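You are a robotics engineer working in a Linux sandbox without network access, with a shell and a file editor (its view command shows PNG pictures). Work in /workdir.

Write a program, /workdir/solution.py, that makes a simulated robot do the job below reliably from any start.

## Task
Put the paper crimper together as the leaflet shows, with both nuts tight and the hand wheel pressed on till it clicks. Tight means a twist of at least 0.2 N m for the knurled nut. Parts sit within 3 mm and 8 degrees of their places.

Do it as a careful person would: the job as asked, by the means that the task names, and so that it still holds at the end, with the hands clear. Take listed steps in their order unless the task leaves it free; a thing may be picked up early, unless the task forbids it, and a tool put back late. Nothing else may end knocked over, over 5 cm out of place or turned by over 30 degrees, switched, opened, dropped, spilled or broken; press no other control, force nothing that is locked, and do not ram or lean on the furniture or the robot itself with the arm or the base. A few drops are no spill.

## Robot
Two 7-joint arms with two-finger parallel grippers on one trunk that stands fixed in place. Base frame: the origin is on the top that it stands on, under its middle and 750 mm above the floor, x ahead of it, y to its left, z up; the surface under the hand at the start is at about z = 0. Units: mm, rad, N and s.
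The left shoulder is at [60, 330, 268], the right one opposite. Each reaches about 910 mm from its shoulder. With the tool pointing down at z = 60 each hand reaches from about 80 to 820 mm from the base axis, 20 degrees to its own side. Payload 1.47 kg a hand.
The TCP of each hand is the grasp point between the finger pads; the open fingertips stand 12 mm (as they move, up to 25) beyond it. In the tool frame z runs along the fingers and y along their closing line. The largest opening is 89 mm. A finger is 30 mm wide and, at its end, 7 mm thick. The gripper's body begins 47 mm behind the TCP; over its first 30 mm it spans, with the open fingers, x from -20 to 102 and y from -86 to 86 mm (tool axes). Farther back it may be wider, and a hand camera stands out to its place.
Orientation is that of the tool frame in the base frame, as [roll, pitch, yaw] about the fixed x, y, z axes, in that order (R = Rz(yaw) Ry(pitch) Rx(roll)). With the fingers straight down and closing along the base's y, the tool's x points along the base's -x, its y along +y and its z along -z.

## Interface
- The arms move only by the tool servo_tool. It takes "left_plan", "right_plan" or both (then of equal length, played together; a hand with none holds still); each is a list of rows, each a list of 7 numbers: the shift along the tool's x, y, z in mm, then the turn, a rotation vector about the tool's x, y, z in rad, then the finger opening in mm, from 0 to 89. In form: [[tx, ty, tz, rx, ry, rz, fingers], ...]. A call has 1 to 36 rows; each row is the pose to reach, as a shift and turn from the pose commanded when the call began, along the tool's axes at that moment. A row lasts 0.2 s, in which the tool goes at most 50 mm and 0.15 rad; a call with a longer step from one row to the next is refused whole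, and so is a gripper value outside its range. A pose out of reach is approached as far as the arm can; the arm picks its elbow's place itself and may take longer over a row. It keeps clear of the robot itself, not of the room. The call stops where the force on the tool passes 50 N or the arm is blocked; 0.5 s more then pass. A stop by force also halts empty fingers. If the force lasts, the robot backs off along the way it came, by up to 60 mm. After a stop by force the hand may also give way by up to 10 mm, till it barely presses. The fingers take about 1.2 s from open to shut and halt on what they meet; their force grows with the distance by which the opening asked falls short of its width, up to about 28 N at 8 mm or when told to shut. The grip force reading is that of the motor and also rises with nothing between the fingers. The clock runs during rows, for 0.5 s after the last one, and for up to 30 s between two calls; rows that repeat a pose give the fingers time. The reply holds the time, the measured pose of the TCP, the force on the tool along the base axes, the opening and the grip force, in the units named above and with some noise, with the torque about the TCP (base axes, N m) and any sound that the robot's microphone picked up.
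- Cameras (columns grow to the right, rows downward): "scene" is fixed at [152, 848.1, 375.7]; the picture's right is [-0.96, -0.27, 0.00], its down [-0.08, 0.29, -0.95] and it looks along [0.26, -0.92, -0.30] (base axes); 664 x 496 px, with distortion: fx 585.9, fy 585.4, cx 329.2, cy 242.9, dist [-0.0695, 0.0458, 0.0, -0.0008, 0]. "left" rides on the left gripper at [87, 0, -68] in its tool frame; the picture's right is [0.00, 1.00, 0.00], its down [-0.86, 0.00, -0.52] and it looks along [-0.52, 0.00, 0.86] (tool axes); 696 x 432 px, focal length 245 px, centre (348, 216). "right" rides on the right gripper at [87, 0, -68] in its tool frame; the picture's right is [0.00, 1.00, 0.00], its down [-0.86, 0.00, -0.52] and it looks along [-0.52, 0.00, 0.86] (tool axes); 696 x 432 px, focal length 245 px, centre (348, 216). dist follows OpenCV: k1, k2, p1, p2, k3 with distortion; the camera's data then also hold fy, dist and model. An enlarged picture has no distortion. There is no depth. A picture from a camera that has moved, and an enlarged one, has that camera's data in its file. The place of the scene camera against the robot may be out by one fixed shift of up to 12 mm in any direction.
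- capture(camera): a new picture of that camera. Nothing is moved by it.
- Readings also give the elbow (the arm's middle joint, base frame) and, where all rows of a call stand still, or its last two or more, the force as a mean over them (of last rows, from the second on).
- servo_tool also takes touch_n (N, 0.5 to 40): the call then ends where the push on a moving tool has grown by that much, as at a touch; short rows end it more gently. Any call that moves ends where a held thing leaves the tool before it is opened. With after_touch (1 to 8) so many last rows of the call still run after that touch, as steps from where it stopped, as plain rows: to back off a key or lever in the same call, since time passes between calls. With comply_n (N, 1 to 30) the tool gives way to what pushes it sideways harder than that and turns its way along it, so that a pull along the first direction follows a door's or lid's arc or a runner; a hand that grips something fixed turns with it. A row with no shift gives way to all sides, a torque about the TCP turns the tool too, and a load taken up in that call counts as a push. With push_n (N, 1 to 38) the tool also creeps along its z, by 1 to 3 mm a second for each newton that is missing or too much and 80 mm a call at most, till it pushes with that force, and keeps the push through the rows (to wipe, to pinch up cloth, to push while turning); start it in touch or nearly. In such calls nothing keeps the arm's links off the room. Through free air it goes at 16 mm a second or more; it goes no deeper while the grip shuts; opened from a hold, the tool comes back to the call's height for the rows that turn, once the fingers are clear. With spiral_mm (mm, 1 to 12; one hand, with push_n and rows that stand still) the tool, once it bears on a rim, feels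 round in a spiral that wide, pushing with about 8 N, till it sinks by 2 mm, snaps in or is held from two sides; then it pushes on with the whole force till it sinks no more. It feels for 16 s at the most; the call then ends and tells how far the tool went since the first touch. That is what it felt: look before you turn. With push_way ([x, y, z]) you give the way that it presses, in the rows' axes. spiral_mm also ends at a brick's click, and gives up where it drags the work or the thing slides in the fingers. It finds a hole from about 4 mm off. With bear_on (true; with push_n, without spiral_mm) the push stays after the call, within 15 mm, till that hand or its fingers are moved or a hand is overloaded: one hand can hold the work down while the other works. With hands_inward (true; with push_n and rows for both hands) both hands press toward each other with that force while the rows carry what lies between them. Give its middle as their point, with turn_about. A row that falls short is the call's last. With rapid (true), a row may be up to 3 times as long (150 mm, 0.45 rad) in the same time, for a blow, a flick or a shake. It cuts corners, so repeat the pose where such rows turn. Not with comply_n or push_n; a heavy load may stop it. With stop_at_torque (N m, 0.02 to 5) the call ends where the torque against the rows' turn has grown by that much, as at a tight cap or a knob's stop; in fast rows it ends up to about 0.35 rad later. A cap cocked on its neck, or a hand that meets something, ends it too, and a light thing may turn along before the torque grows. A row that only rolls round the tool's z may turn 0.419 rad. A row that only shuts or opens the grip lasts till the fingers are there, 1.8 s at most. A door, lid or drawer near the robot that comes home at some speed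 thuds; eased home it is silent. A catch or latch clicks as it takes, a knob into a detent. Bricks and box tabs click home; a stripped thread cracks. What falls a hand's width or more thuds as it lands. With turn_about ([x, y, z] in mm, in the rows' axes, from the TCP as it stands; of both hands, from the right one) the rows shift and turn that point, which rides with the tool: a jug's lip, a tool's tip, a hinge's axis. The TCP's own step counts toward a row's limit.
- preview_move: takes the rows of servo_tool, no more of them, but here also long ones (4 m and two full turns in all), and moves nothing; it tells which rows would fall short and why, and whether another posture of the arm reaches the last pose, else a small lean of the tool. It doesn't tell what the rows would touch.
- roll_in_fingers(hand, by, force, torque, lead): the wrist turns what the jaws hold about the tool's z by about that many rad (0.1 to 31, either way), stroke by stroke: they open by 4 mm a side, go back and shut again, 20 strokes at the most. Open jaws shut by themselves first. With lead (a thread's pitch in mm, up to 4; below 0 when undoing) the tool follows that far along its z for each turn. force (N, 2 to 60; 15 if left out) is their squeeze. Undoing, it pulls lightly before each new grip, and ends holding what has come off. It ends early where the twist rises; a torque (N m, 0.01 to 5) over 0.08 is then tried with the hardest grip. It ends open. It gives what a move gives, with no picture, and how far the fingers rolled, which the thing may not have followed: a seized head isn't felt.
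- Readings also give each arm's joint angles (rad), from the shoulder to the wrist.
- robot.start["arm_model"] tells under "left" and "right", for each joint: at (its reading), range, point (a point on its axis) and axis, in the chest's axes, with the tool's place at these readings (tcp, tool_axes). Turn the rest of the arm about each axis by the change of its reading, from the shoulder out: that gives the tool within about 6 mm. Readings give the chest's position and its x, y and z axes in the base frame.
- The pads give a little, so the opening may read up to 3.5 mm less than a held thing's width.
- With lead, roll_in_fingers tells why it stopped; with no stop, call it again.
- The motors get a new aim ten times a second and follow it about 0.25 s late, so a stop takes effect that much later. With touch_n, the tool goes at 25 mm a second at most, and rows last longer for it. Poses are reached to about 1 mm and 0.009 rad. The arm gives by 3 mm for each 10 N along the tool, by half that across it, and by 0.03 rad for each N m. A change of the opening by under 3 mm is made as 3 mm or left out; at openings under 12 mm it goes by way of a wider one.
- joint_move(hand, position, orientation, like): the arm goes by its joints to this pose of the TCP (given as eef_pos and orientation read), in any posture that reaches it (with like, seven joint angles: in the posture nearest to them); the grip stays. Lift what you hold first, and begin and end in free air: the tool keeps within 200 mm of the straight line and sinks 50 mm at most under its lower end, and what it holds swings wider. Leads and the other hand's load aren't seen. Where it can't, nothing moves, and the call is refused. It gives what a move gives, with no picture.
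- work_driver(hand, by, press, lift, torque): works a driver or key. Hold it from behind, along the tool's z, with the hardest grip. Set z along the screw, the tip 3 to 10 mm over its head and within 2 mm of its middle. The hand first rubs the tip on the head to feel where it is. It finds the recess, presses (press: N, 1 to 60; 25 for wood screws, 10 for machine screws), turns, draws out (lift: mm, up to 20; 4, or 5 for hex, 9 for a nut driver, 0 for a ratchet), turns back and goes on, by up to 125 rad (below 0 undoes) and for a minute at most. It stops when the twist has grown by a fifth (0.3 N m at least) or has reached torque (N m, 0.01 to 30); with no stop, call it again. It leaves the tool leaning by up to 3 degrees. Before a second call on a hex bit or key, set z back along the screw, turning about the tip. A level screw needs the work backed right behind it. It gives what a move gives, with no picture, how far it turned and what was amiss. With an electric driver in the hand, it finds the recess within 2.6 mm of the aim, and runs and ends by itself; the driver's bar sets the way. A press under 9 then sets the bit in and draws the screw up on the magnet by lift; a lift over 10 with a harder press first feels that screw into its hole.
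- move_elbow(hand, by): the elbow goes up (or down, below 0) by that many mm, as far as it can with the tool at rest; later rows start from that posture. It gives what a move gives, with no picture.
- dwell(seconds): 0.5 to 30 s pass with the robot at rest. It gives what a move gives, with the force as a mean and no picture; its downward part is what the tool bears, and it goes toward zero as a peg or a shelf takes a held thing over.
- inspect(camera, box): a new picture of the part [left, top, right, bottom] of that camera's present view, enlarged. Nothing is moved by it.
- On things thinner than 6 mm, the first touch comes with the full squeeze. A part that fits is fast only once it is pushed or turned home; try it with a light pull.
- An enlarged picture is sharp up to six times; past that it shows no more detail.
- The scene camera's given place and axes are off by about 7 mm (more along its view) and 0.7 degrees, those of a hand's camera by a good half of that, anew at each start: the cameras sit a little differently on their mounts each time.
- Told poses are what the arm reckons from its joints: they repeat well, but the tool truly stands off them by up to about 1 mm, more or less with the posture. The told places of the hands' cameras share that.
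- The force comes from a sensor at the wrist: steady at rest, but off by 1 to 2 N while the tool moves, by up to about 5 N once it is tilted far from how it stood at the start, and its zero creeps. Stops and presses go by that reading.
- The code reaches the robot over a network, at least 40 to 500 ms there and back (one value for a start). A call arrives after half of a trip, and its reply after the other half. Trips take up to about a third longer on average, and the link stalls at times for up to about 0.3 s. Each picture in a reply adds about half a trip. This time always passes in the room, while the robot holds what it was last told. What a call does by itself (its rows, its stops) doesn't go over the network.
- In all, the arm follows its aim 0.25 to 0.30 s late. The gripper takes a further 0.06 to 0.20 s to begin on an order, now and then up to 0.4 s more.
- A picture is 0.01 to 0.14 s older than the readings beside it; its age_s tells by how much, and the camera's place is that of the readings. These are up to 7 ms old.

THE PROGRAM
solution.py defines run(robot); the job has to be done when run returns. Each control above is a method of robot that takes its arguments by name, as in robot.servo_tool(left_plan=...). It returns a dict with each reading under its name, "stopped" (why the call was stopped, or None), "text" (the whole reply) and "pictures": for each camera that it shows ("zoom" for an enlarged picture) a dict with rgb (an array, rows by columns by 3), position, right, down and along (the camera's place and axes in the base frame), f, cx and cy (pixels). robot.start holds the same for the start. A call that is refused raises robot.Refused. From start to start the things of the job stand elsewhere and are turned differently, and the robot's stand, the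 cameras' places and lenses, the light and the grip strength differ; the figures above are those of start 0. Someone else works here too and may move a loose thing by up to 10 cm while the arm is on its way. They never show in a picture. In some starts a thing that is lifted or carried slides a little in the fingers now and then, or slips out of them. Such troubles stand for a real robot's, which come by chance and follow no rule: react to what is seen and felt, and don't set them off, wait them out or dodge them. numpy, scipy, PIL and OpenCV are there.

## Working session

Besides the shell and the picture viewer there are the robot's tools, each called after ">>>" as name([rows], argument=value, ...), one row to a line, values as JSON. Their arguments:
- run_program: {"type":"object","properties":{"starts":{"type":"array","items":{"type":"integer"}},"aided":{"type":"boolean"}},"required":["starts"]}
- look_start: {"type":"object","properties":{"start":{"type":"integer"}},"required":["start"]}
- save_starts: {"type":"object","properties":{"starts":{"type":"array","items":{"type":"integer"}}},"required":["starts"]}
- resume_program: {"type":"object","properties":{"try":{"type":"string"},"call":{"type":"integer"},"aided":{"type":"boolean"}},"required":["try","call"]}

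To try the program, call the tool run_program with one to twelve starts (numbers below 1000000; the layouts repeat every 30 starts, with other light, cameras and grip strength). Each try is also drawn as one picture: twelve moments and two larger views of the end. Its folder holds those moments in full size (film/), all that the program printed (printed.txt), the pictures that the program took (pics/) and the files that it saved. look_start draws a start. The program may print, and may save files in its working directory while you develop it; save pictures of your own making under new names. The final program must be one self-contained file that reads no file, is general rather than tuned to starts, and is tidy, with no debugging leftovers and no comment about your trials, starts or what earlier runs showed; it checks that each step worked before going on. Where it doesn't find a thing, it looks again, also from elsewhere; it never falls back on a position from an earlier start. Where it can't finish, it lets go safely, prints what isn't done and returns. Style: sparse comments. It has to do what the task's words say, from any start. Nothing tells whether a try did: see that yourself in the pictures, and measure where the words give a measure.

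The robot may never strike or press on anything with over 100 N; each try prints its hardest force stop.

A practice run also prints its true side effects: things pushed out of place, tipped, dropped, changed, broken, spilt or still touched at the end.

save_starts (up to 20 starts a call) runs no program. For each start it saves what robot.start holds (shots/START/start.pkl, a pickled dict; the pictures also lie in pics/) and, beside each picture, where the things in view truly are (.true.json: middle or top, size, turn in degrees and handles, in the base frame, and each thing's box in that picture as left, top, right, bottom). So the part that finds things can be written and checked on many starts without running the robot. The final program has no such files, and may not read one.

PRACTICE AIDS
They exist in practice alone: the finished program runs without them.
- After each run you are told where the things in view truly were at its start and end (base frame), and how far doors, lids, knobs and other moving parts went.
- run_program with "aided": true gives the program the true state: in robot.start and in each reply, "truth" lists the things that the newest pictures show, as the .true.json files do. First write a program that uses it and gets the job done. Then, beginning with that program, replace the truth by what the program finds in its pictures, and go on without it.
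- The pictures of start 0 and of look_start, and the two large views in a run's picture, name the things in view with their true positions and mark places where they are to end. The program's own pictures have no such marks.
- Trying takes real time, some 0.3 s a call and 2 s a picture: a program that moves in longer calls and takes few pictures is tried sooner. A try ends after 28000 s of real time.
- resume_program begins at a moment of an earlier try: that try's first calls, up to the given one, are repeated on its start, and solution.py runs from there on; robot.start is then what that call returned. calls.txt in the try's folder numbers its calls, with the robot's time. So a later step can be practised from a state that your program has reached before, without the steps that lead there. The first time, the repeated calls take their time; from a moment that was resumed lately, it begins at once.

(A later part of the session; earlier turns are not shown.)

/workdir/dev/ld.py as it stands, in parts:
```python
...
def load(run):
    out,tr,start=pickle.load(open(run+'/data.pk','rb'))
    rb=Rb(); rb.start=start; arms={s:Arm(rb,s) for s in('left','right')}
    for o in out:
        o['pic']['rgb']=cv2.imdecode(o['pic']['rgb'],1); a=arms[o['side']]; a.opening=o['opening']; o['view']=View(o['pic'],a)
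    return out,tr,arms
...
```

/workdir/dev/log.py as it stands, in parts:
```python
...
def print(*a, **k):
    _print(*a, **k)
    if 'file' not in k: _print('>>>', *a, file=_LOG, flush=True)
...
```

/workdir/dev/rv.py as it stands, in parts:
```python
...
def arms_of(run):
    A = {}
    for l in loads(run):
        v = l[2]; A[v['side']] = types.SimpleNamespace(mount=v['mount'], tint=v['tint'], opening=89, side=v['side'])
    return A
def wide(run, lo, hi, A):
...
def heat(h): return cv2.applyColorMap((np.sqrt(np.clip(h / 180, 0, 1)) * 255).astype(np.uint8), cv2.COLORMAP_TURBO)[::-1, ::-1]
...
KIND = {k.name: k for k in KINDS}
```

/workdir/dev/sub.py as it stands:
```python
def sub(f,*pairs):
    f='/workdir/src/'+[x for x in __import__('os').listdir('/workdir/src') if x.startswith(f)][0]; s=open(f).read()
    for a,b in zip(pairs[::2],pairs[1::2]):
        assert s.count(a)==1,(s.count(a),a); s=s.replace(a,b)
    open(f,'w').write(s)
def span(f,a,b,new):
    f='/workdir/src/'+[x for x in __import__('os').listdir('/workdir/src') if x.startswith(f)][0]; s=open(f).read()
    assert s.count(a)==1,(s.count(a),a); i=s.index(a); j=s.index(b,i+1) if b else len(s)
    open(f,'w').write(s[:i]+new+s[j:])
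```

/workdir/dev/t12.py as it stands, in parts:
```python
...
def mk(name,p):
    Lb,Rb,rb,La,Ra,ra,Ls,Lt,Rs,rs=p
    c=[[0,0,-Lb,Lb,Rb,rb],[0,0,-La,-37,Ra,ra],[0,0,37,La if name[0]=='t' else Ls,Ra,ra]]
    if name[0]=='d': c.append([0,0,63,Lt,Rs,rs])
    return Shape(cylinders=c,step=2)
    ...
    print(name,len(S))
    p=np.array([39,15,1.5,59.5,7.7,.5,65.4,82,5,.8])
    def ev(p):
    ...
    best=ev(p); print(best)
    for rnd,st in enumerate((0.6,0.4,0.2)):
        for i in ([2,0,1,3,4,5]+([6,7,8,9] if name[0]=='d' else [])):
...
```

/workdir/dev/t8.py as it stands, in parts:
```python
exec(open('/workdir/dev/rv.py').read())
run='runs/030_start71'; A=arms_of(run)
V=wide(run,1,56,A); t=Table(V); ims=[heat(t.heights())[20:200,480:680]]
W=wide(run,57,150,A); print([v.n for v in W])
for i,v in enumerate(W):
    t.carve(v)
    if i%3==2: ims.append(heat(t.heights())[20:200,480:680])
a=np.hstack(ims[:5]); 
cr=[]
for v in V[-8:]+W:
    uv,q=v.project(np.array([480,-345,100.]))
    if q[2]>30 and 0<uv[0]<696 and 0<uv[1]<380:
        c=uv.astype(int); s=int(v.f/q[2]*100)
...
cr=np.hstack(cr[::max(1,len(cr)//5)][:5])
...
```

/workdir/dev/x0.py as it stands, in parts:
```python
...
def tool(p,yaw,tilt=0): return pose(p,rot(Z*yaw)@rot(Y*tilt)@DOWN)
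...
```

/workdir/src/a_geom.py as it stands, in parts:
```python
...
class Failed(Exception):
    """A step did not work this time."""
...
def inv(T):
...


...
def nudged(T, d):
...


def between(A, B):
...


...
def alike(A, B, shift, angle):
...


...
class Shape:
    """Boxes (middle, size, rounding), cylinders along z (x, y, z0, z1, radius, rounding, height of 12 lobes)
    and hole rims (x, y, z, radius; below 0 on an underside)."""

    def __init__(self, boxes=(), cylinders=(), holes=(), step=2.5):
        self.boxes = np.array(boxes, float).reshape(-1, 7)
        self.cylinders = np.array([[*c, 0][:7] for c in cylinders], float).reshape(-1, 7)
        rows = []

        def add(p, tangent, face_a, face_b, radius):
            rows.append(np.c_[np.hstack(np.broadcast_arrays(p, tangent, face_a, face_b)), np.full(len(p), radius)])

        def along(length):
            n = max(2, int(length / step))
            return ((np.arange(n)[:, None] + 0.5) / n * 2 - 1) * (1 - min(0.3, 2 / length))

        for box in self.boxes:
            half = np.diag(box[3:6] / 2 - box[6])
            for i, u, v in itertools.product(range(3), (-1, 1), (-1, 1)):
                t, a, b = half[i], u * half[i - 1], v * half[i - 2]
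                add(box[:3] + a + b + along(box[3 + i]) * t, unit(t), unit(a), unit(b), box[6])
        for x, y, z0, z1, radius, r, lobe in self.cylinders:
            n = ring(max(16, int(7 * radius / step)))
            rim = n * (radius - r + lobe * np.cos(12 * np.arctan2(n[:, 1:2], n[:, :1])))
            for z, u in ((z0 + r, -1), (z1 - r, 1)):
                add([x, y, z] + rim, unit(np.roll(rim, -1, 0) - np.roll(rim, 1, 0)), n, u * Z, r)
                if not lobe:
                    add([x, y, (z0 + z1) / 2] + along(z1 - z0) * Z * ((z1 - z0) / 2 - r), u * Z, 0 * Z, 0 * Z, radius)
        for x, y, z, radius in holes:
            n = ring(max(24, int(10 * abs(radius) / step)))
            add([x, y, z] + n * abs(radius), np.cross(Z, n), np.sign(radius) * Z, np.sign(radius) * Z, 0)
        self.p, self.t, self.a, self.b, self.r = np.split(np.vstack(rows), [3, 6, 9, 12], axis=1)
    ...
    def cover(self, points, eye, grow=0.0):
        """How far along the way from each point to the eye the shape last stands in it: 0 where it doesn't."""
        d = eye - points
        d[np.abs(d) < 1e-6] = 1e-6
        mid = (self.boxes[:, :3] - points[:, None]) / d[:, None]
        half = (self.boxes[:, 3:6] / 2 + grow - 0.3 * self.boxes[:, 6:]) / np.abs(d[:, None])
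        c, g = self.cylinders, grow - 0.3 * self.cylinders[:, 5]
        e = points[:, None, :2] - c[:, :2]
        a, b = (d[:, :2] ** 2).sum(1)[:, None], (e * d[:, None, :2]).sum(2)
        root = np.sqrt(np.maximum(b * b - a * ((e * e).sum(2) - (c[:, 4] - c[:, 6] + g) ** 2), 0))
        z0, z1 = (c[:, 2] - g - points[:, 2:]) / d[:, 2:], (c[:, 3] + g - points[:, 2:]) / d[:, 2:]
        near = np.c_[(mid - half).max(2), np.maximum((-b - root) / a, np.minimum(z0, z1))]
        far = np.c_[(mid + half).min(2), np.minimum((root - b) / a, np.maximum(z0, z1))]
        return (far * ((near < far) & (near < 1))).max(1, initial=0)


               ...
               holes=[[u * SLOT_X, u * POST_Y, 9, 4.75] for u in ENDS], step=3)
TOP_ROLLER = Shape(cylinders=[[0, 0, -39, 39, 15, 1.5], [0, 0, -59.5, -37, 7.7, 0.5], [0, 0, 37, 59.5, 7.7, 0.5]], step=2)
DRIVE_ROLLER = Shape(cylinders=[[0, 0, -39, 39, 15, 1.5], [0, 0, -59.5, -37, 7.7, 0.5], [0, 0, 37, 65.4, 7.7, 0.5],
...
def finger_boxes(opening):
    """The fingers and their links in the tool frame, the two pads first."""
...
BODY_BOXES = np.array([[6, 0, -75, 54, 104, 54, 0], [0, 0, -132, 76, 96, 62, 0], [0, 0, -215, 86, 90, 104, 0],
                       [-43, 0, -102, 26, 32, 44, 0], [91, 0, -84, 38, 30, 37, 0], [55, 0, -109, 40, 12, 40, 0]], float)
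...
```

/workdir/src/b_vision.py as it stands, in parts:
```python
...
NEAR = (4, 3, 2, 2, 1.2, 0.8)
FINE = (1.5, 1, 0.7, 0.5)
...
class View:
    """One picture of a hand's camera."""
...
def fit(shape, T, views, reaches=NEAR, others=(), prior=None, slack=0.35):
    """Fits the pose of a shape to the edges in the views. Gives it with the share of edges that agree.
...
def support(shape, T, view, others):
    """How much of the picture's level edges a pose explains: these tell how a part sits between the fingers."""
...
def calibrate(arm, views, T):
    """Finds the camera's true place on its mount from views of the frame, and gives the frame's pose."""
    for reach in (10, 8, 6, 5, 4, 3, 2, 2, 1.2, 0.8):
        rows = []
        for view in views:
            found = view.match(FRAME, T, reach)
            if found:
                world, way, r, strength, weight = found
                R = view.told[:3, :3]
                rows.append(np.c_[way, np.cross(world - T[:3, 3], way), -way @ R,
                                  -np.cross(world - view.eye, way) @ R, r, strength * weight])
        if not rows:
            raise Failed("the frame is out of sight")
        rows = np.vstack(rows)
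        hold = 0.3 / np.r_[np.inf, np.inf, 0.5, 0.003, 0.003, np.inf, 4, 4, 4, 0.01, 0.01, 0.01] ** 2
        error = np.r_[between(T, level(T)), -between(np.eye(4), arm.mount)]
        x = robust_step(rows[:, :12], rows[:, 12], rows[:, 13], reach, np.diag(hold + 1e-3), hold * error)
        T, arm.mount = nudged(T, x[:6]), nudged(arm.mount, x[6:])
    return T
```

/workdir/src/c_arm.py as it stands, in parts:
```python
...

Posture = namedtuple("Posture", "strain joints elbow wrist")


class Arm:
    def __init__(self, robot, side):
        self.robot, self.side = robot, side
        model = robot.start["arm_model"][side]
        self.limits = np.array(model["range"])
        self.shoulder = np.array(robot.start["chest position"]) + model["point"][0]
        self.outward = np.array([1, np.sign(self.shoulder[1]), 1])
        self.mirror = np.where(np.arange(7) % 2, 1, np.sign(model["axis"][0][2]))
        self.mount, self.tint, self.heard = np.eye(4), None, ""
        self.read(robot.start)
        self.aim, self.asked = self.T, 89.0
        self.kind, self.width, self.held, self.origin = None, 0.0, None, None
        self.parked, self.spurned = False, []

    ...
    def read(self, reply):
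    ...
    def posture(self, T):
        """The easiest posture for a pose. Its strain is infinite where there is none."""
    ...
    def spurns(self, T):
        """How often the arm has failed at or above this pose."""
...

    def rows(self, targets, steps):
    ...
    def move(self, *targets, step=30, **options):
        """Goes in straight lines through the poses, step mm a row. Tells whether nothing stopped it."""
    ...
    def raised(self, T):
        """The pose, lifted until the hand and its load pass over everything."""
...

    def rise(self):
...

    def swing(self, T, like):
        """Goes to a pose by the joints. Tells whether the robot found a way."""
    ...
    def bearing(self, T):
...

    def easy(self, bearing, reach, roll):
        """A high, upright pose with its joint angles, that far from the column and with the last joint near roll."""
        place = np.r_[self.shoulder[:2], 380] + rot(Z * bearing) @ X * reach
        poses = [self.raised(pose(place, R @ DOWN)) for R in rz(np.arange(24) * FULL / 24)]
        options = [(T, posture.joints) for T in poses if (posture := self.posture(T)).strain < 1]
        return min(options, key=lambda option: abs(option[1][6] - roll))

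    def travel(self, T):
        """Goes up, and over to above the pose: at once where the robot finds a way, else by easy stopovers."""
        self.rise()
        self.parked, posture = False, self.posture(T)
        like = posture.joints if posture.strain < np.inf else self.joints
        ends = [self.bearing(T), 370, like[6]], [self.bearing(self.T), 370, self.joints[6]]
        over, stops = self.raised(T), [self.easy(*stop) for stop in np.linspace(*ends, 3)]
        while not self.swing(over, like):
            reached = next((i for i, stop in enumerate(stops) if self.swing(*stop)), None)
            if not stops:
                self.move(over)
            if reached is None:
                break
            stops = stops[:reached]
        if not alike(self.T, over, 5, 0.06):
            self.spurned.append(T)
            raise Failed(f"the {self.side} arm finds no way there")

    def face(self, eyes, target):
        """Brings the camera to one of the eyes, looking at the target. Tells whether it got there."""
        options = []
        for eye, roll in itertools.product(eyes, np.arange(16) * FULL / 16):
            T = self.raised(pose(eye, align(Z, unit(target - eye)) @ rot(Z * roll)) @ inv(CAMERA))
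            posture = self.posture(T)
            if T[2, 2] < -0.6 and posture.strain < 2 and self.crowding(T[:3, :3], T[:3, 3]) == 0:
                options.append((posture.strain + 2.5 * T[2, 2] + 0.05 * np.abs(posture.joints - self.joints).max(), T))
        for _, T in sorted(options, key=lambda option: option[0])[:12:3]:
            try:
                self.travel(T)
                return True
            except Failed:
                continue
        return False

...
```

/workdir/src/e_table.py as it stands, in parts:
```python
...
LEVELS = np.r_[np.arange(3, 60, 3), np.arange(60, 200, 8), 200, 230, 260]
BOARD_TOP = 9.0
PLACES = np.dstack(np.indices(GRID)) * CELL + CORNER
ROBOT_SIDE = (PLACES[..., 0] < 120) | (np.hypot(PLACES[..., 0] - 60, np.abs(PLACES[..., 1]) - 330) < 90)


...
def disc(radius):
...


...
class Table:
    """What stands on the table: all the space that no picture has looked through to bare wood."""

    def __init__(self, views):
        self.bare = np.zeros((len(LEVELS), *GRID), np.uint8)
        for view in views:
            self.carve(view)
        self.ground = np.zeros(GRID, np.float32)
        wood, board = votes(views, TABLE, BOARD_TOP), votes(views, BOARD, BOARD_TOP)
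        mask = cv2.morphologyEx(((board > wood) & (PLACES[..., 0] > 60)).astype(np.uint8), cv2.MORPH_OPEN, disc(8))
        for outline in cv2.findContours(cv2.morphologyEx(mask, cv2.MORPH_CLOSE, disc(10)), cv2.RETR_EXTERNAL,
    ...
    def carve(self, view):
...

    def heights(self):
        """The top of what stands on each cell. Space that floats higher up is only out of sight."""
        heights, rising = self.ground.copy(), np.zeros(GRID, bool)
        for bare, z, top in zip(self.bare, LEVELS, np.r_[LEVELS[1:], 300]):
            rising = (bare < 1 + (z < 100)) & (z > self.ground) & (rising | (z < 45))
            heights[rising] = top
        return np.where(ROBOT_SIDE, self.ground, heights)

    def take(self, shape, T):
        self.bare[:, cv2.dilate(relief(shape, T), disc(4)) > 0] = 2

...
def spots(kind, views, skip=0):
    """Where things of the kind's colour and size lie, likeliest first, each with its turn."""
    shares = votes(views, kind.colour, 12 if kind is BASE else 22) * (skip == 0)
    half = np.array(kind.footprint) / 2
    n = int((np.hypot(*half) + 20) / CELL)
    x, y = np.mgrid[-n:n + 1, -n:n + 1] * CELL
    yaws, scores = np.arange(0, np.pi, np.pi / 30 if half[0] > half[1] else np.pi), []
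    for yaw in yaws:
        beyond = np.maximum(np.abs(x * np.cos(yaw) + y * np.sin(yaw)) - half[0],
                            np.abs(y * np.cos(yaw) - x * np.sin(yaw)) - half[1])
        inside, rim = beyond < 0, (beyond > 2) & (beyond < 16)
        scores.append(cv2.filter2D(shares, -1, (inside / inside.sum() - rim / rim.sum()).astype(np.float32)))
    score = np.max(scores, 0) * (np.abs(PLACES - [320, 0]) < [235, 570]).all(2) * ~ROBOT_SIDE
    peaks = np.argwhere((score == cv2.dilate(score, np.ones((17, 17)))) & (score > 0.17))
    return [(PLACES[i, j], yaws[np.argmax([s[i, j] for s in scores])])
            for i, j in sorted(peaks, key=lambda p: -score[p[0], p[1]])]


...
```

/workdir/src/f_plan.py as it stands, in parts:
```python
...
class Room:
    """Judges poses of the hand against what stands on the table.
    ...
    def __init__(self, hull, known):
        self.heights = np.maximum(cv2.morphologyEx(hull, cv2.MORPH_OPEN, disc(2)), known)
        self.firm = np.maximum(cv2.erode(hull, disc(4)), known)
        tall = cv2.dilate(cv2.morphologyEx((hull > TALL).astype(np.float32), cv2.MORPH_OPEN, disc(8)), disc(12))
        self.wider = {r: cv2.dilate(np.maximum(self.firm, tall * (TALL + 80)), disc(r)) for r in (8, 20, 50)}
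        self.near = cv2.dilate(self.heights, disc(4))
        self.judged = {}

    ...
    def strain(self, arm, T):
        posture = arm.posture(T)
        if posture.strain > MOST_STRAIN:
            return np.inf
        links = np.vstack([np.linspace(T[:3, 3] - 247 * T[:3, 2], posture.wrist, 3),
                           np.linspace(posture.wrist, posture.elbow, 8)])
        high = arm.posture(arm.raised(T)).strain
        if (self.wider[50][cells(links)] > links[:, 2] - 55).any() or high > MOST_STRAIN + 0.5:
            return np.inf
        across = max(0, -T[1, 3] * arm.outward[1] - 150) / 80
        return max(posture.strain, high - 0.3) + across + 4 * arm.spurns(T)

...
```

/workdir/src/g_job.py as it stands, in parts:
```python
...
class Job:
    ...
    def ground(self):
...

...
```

View /workdir/tmp_a.png

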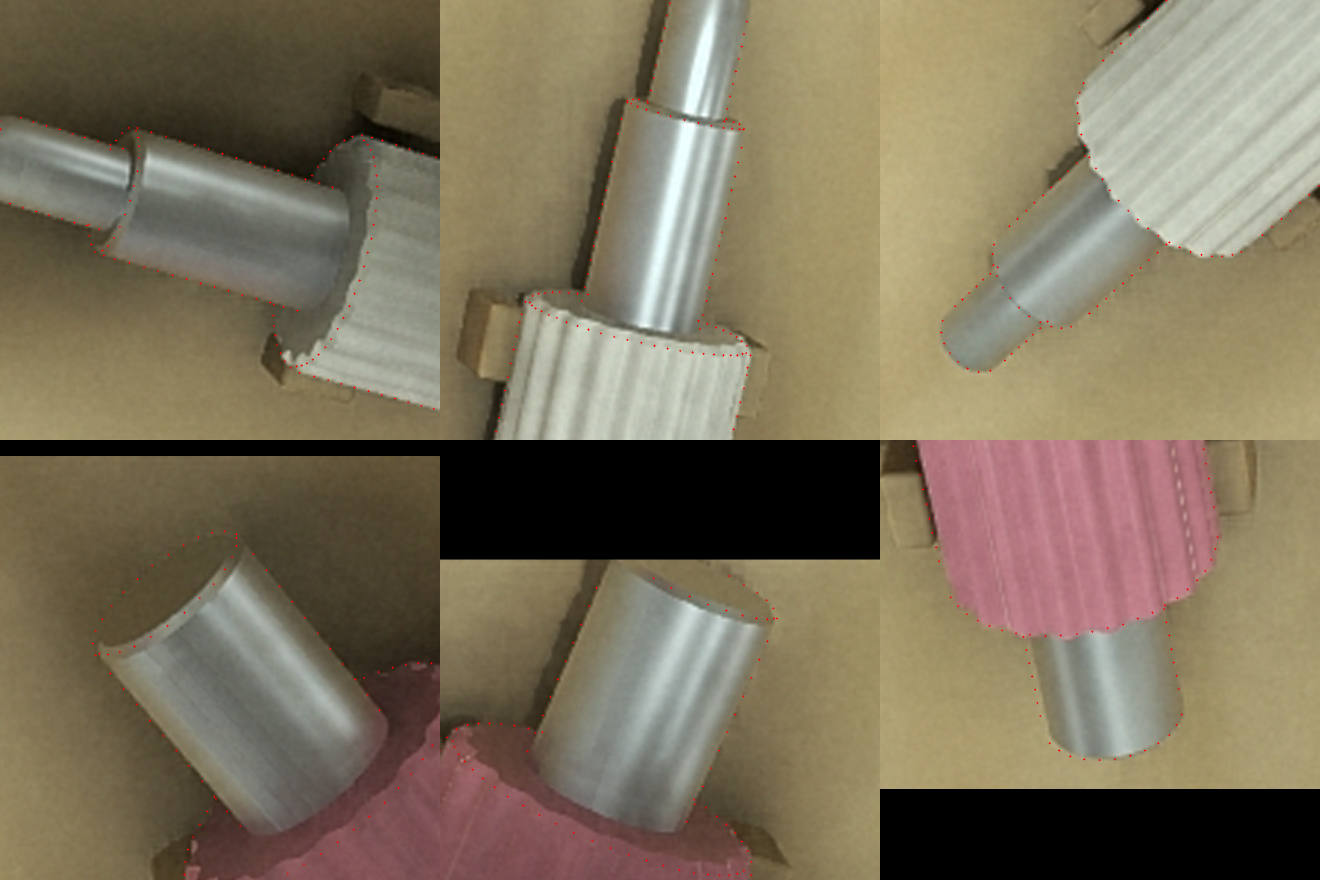

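```bash
cd /workdir; python - <<'EOF'
exec(open('dev/sub.py').read())
sub('a', '''cylinders along z (x, y, z0, z1, radius, rounding, height of 12 lobes)
    and hole rims''', '''cylinders along z (x, y, z0, z1, radius, rounding, height of 12 lobes,
    half the depth of fine flutes) and hole rims''',
 'np.array([[*c, 0][:7] for c in cylinders], float).reshape(-1, 7)', 'np.array([[*c, 0, 0][:8] for c in cylinders], float).reshape(-1, 8)',
 'for x, y, z0, z1, radius, r, lobe in', 'for x, y, z0, z1, radius, r, lobe, flute in',
 'radius - r + lobe *', 'radius - r - flute + lobe *',
 '(c[:, 4] - c[:, 6] + g)', '(c[:, 4] - c[:, 6] - c[:, 7] + g)')
s=open('dev/t12.py').read()
s=s.replace('c=[[0,0,-Lb,Lb,Rb,rb]','c=[[0,0,-Lb,Lb,Rb,0,0,rb]').replace('p=np.array([39,15,1.5,59.5,7.7,.5,65.4,82,5,.8])','p=np.array([38.8,15.3,0.6,60,7.9,.7,66,82,5,1.4])').replace('(0.6,0.4,0.2)','(0.5,0.3,0.2,0.1)')
open('dev/t12.py','w').write(s)
EOF
time OMP_NUM_THREADS=1 python dev/t12.py
```

```text
drive roller 24
0.44264602171638856
0.477 [39.3, 15.05, 1.1, 60.0, 7.65, 0.7, 66.0, 82.0, 5.0, 1.9]
0.501 [39.3, 15.2, 1.4, 60.0, 7.8, 1.0, 65.7, 82.3, 5.0, 2.2]
0.503 [39.3, 15.2, 1.6, 60.2, 7.8, 1.2, 65.7, 82.3, 5.0, 2.4]
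0.507 [39.2, 15.2, 1.5, 60.2, 7.8, 1.1, 65.7, 82.3, 5.0, 2.4]
top roller 22
0.4759199474419851
0.514 [39.3, 15.3, 1.1, 60.0, 7.9, 0.7, 66.0, 82.0, 5.0, 1.4]
0.524 [39.3, 15.3, 1.4, 60.0, 7.9, 0.7, 66.0, 82.0, 5.0, 1.4]
0.525 [39.3, 15.3, 1.4, 60.0, 7.8, 0.7, 66.0, 82.0, 5.0, 1.4]
0.532 [39.2, 15.35, 1.4, 60.2, 7.8, 0.9, 66.0, 82.0, 5.0, 1.4]
real	0m52.116s
user	0m51.756s
sys	0m0.320s
```

```bash
cd /workdir; cat > dev/t13.py <<'EOF'
exec(open('/workdir/dev/rv.py').read())
S=pickle.load(open('dev/rollers.pk','rb'))
def mkv(d):
    T=d['told']; return View(dict(rgb=d['rgb'],position=T[:3,3],right=T[:3,0],down=T[:3,1],along=T[:3,2],f=d['f'],cx=d['centre'][0]+.5,cy=d['centre'][1]+.5),d['arm'])
def mk(name,body):
    if body is None: return KIND[name].shape
    c=[body,[0,0,-60.1,-37,7.85,.9],[0,0,37,60.1 if name[0]=='t' else 66,7.85,.9]]
    return Shape(cylinders=c+[[0,0,63,82.2,5,1.9]]*(name[0]=='d'),step=2)
for name in S:
  for body in (None,[0,0,-39,39,15.25,2],[0,0,-39.25,39.25,15.25,0,0,1.4],[0,0,-39.2,39.2,15.25,1,0,.8]):
    sh=mk(name,body); out=[]
    for T,V,h in S[name]:
        if not h: continue
        v=mkv(V[0]); ax=v.tool[:3,:3]; r=[]
        for x,z,a in [(0,0,0),(0,3,0),(0,-3,0),(2,0,0),(-2,0,0),(0,3,-.04),(0,0,.04)]:
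            st=nudged(T,np.r_[ax@[x,0,z],ax[:,1]*a]); F,s=fit(sh,st,[v],NEAR[1:]+FINE[2:],(),(st,ax,[2,1,2,.02,.03,.02])); d=between(inv(v.tool)@T,inv(v.tool)@F); r.append((support(sh,F,v,()),d[0],d[2],np.degrees(d[4]),s))
        r=np.array(r); out.append(np.r_[r[r[:,0].argmax(),1:], r[:,1:4].std(0)])
    out=np.array(out); print(name,body,'mean',out.mean(0).round(2),'sd',out.std(0)[:3].round(2))
EOF
OMP_NUM_THREADS=1 python dev/t13.py
```

```text
drive roller None mean [ 0.3 -0.2 -0.3  0.6  0.4  0.7  0.5] sd [0.7 2.  1.2]
drive roller [0, 0, -39, 39, 15.25, 2] mean [ 0.1  0.1 -0.3  0.6  0.3  0.5  0.4] sd [1.  1.3 0.7]
drive roller [0, 0, -39.25, 39.25, 15.25, 0, 0, 1.4] mean [ 0.2 -0.2 -0.1  0.6  0.3  0.4  0.4] sd [0.9 1.3 0.4]
drive roller [0, 0, -39.2, 39.2, 15.25, 1, 0, 0.8] mean [ 0.2  0.1 -0.4  0.6  0.2  0.5  0.5] sd [0.9 1.2 0.3]
top roller None mean [ 0.8 -1.  -0.2  0.6  0.3  0.7  0.6] sd [0.7 0.7 0.6]
top roller [0, 0, -39, 39, 15.25, 2] mean [ 0.3 -0.5 -0.2  0.7  0.2  0.5  0.3] sd [0.7 0.7 0.6]
top roller [0, 0, -39.25, 39.25, 15.25, 0, 0, 1.4] mean [ 0.5 -1.   0.2  0.7  0.2  0.6  0.5] sd [0.7 0.4 0.1]
top roller [0, 0, -39.2, 39.2, 15.25, 1, 0, 0.8] mean [ 0.2 -0.4 -0.3  0.7  0.2  0.6  0.4] sd [0.7 0.3 0.1]
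```

```bash
cd /workdir; cp -r src dev/src_030; python - <<'EOF'
exec(open('dev/sub.py').read())
span('a', 'TOP_ROLLER = ', 'WHEEL = ', '''ROLLER = [[0, 0, -39.2, 39.2, 15.25, 1, 0, 0.8], [0, 0, -60.1, -37, 7.85, 0.9]]
TOP_ROLLER = Shape(cylinders=[*ROLLER, [0, 0, 37, 60.1, 7.85, 0.9]], step=2)
DRIVE_ROLLER = Shape(cylinders=[*ROLLER, [0, 0, 37, 66, 7.85, 0.9], [0, 0, 63, 82.2, 5, 1.9]], step=2)
''')
# table
sub('e', '''BOARD_TOP = 9.0
''', '''BOARD_TOP = 9.0
''', '''ROBOT_SIDE = (PLACES[..., 0] < 120) | (np.hypot(PLACES[..., 0] - 60, np.abs(PLACES[..., 1]) - 330) < 90)
''', '''TO_COLUMN = np.hypot(PLACES[..., 0] - 60, np.abs(PLACES[..., 1]) - 330)
ROBOT_SIDE = (PLACES[..., 0] < 120) | (TO_COLUMN < 90)
IN_REACH = (np.abs(PLACES - [290, 0]) < [290, 600]).all(2) & (TO_COLUMN > 85) & (np.linalg.norm(PLACES, axis=2) > 70)
''', '''        for view in views:
            self.carve(view)
        self.ground''', '''        for view in views:
            self.carve(view)
        floating = np.logical_or.accumulate(~self.solid()[LEVELS > 40])
        self.bare[LEVELS > 40] |= floating.astype(np.uint8) * 2
        self.ground''', '''    score = np.max(scores, 0) * (np.abs(PLACES - [320, 0]) < [235, 570]).all(2) * ~ROBOT_SIDE
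    peaks = np.argwhere((score == cv2.dilate(score, np.ones((17, 17)))) & (score > 0.17))
''', '''    score = np.max(scores, 0) * IN_REACH
    peaks = np.argwhere((score == cv2.dilate(score, np.ones((17, 17)))) & (score > 0.17))
    score[ROBOT_SIDE] /= 2
''', '''    """What stands on the table: all the space that no picture has looked through to bare wood."""''',
'''    """What stands on the table: all the space that no picture has looked through to bare wood.
    What floats after the first pictures was only out of sight. Later pictures can only lower the tops."""''')
span('e', '    def heights(self):', '    def take(', '''    def solid(self):
        return self.bare < np.where(LEVELS < 100, 2, 1)[:, None, None]

    def heights(self):
        heights = self.ground.copy()
        for solid, z, top in zip(self.solid(), LEVELS, np.r_[LEVELS[1:], 300]):
            heights[solid & (z > self.ground) & ~ROBOT_SIDE] = top
        return heights

''')
sub('f', 'disc(8)), disc(12))', 'disc(6)), disc(18))', '''        across = max(0, -T[1, 3] * arm.outward[1] - 150) / 80
        return max(posture.strain, high - 0.3) + across + 4 * arm.spurns(T)''', '''        across = max(0, -T[1, 3] * arm.outward[1] - 110) / 50
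        level_sight = 1.5 * max(0, -T[2, 0] - 0.3)
        return max(posture.strain, high - 0.3) + across + level_sight + 4 * arm.spurns(T)''')
# arm
span('c', '    def travel(self, T):', '    def face(', '''    def travel(self, T):
        """Goes up, and over to above the pose: at once where the robot finds a way, else by easy stopovers."""
        self.rise()
        self.parked, posture = False, self.posture(T)
        like = untwisted(posture.joints if posture.strain < np.inf else self.joints)
        ends = [self.bearing(T), 370, like[6]], [self.bearing(self.T), 370, self.joints[6]]
        over = self.raised(T)
        stops = [(over, like)] + [self.easy(*stop) for stop in np.linspace(*ends, 3)]
        while stops:
            reached = next((i for i, stop in enumerate(stops) if self.swing(*stop)), None)
            if reached is None:
                self.move(stops[-1][0])
            stops = stops[:-1 if reached is None else reached]
        if not alike(self.T, over, 5, 0.06):
            self.spurned.append(T)
            raise Failed(f"the {self.side} arm finds no way there")

''')
sub('c', '''Posture = namedtuple("Posture", "strain joints elbow wrist")
''', '''Posture = namedtuple("Posture", "strain joints elbow wrist")


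def untwisted(q):
    """Like joint angles, with the upper arm's roll taken over by the shoulder."""
    return np.r_[q[0] + q[2] * np.cos(q[1]), q[1], 0, q[3:]]
''', 'options = [(T, posture.joints) for T', 'options = [(T, untwisted(posture.joints)) for T',
'self.kind, self.width, self.held, self.origin = None, 0.0, None, None', 'self.kind, self.width, self.held, self.taken, self.origin = None, 0.0, None, None, None')
EOF
python - <<'EOF'
import re
s=open('/workdir/dev/t8.py').read()
s=s[:s.index("a=np.hstack(ims[:5])")].replace("run='runs/030_start71'; A=arms_of(run)\nV=","rows=[]\nfor run in ('runs/030_start71','runs/030_start61','runs/030_start73'):\n A=arms_of(run); V=").replace("\nW=wide","\n W=wide").replace("\nfor i,v in","\n for i,v in")
s=s.replace("heat(t.heights())[20:200,480:680]","heat(Room(t.heights(),t.ground).wider[8])[20:260,440:680]").replace("W=wide(run,57,150,A); print([v.n for v in W])","W=wide(run,57,400,A); [setattr(v,'fingers',Shape([*finger_boxes(70),*finger_boxes(40),*finger_boxes(89),BODY_BOXES[0]],step=50)) for v in W]").replace("i%3==2","i%6==5")
s+=" rows.append(np.hstack((ims+[ims[-1]]*3)[:4]+[heat(t.heights())[20:260,440:680]]))\ncv2.imwrite('tmp_a.png',np.vstack(rows))\n"
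open('/workdir/dev/t8.py','w').write(s)
EOF
OMP_NUM_THREADS=1 python dev/t8.py
```

```text
(no output)
```

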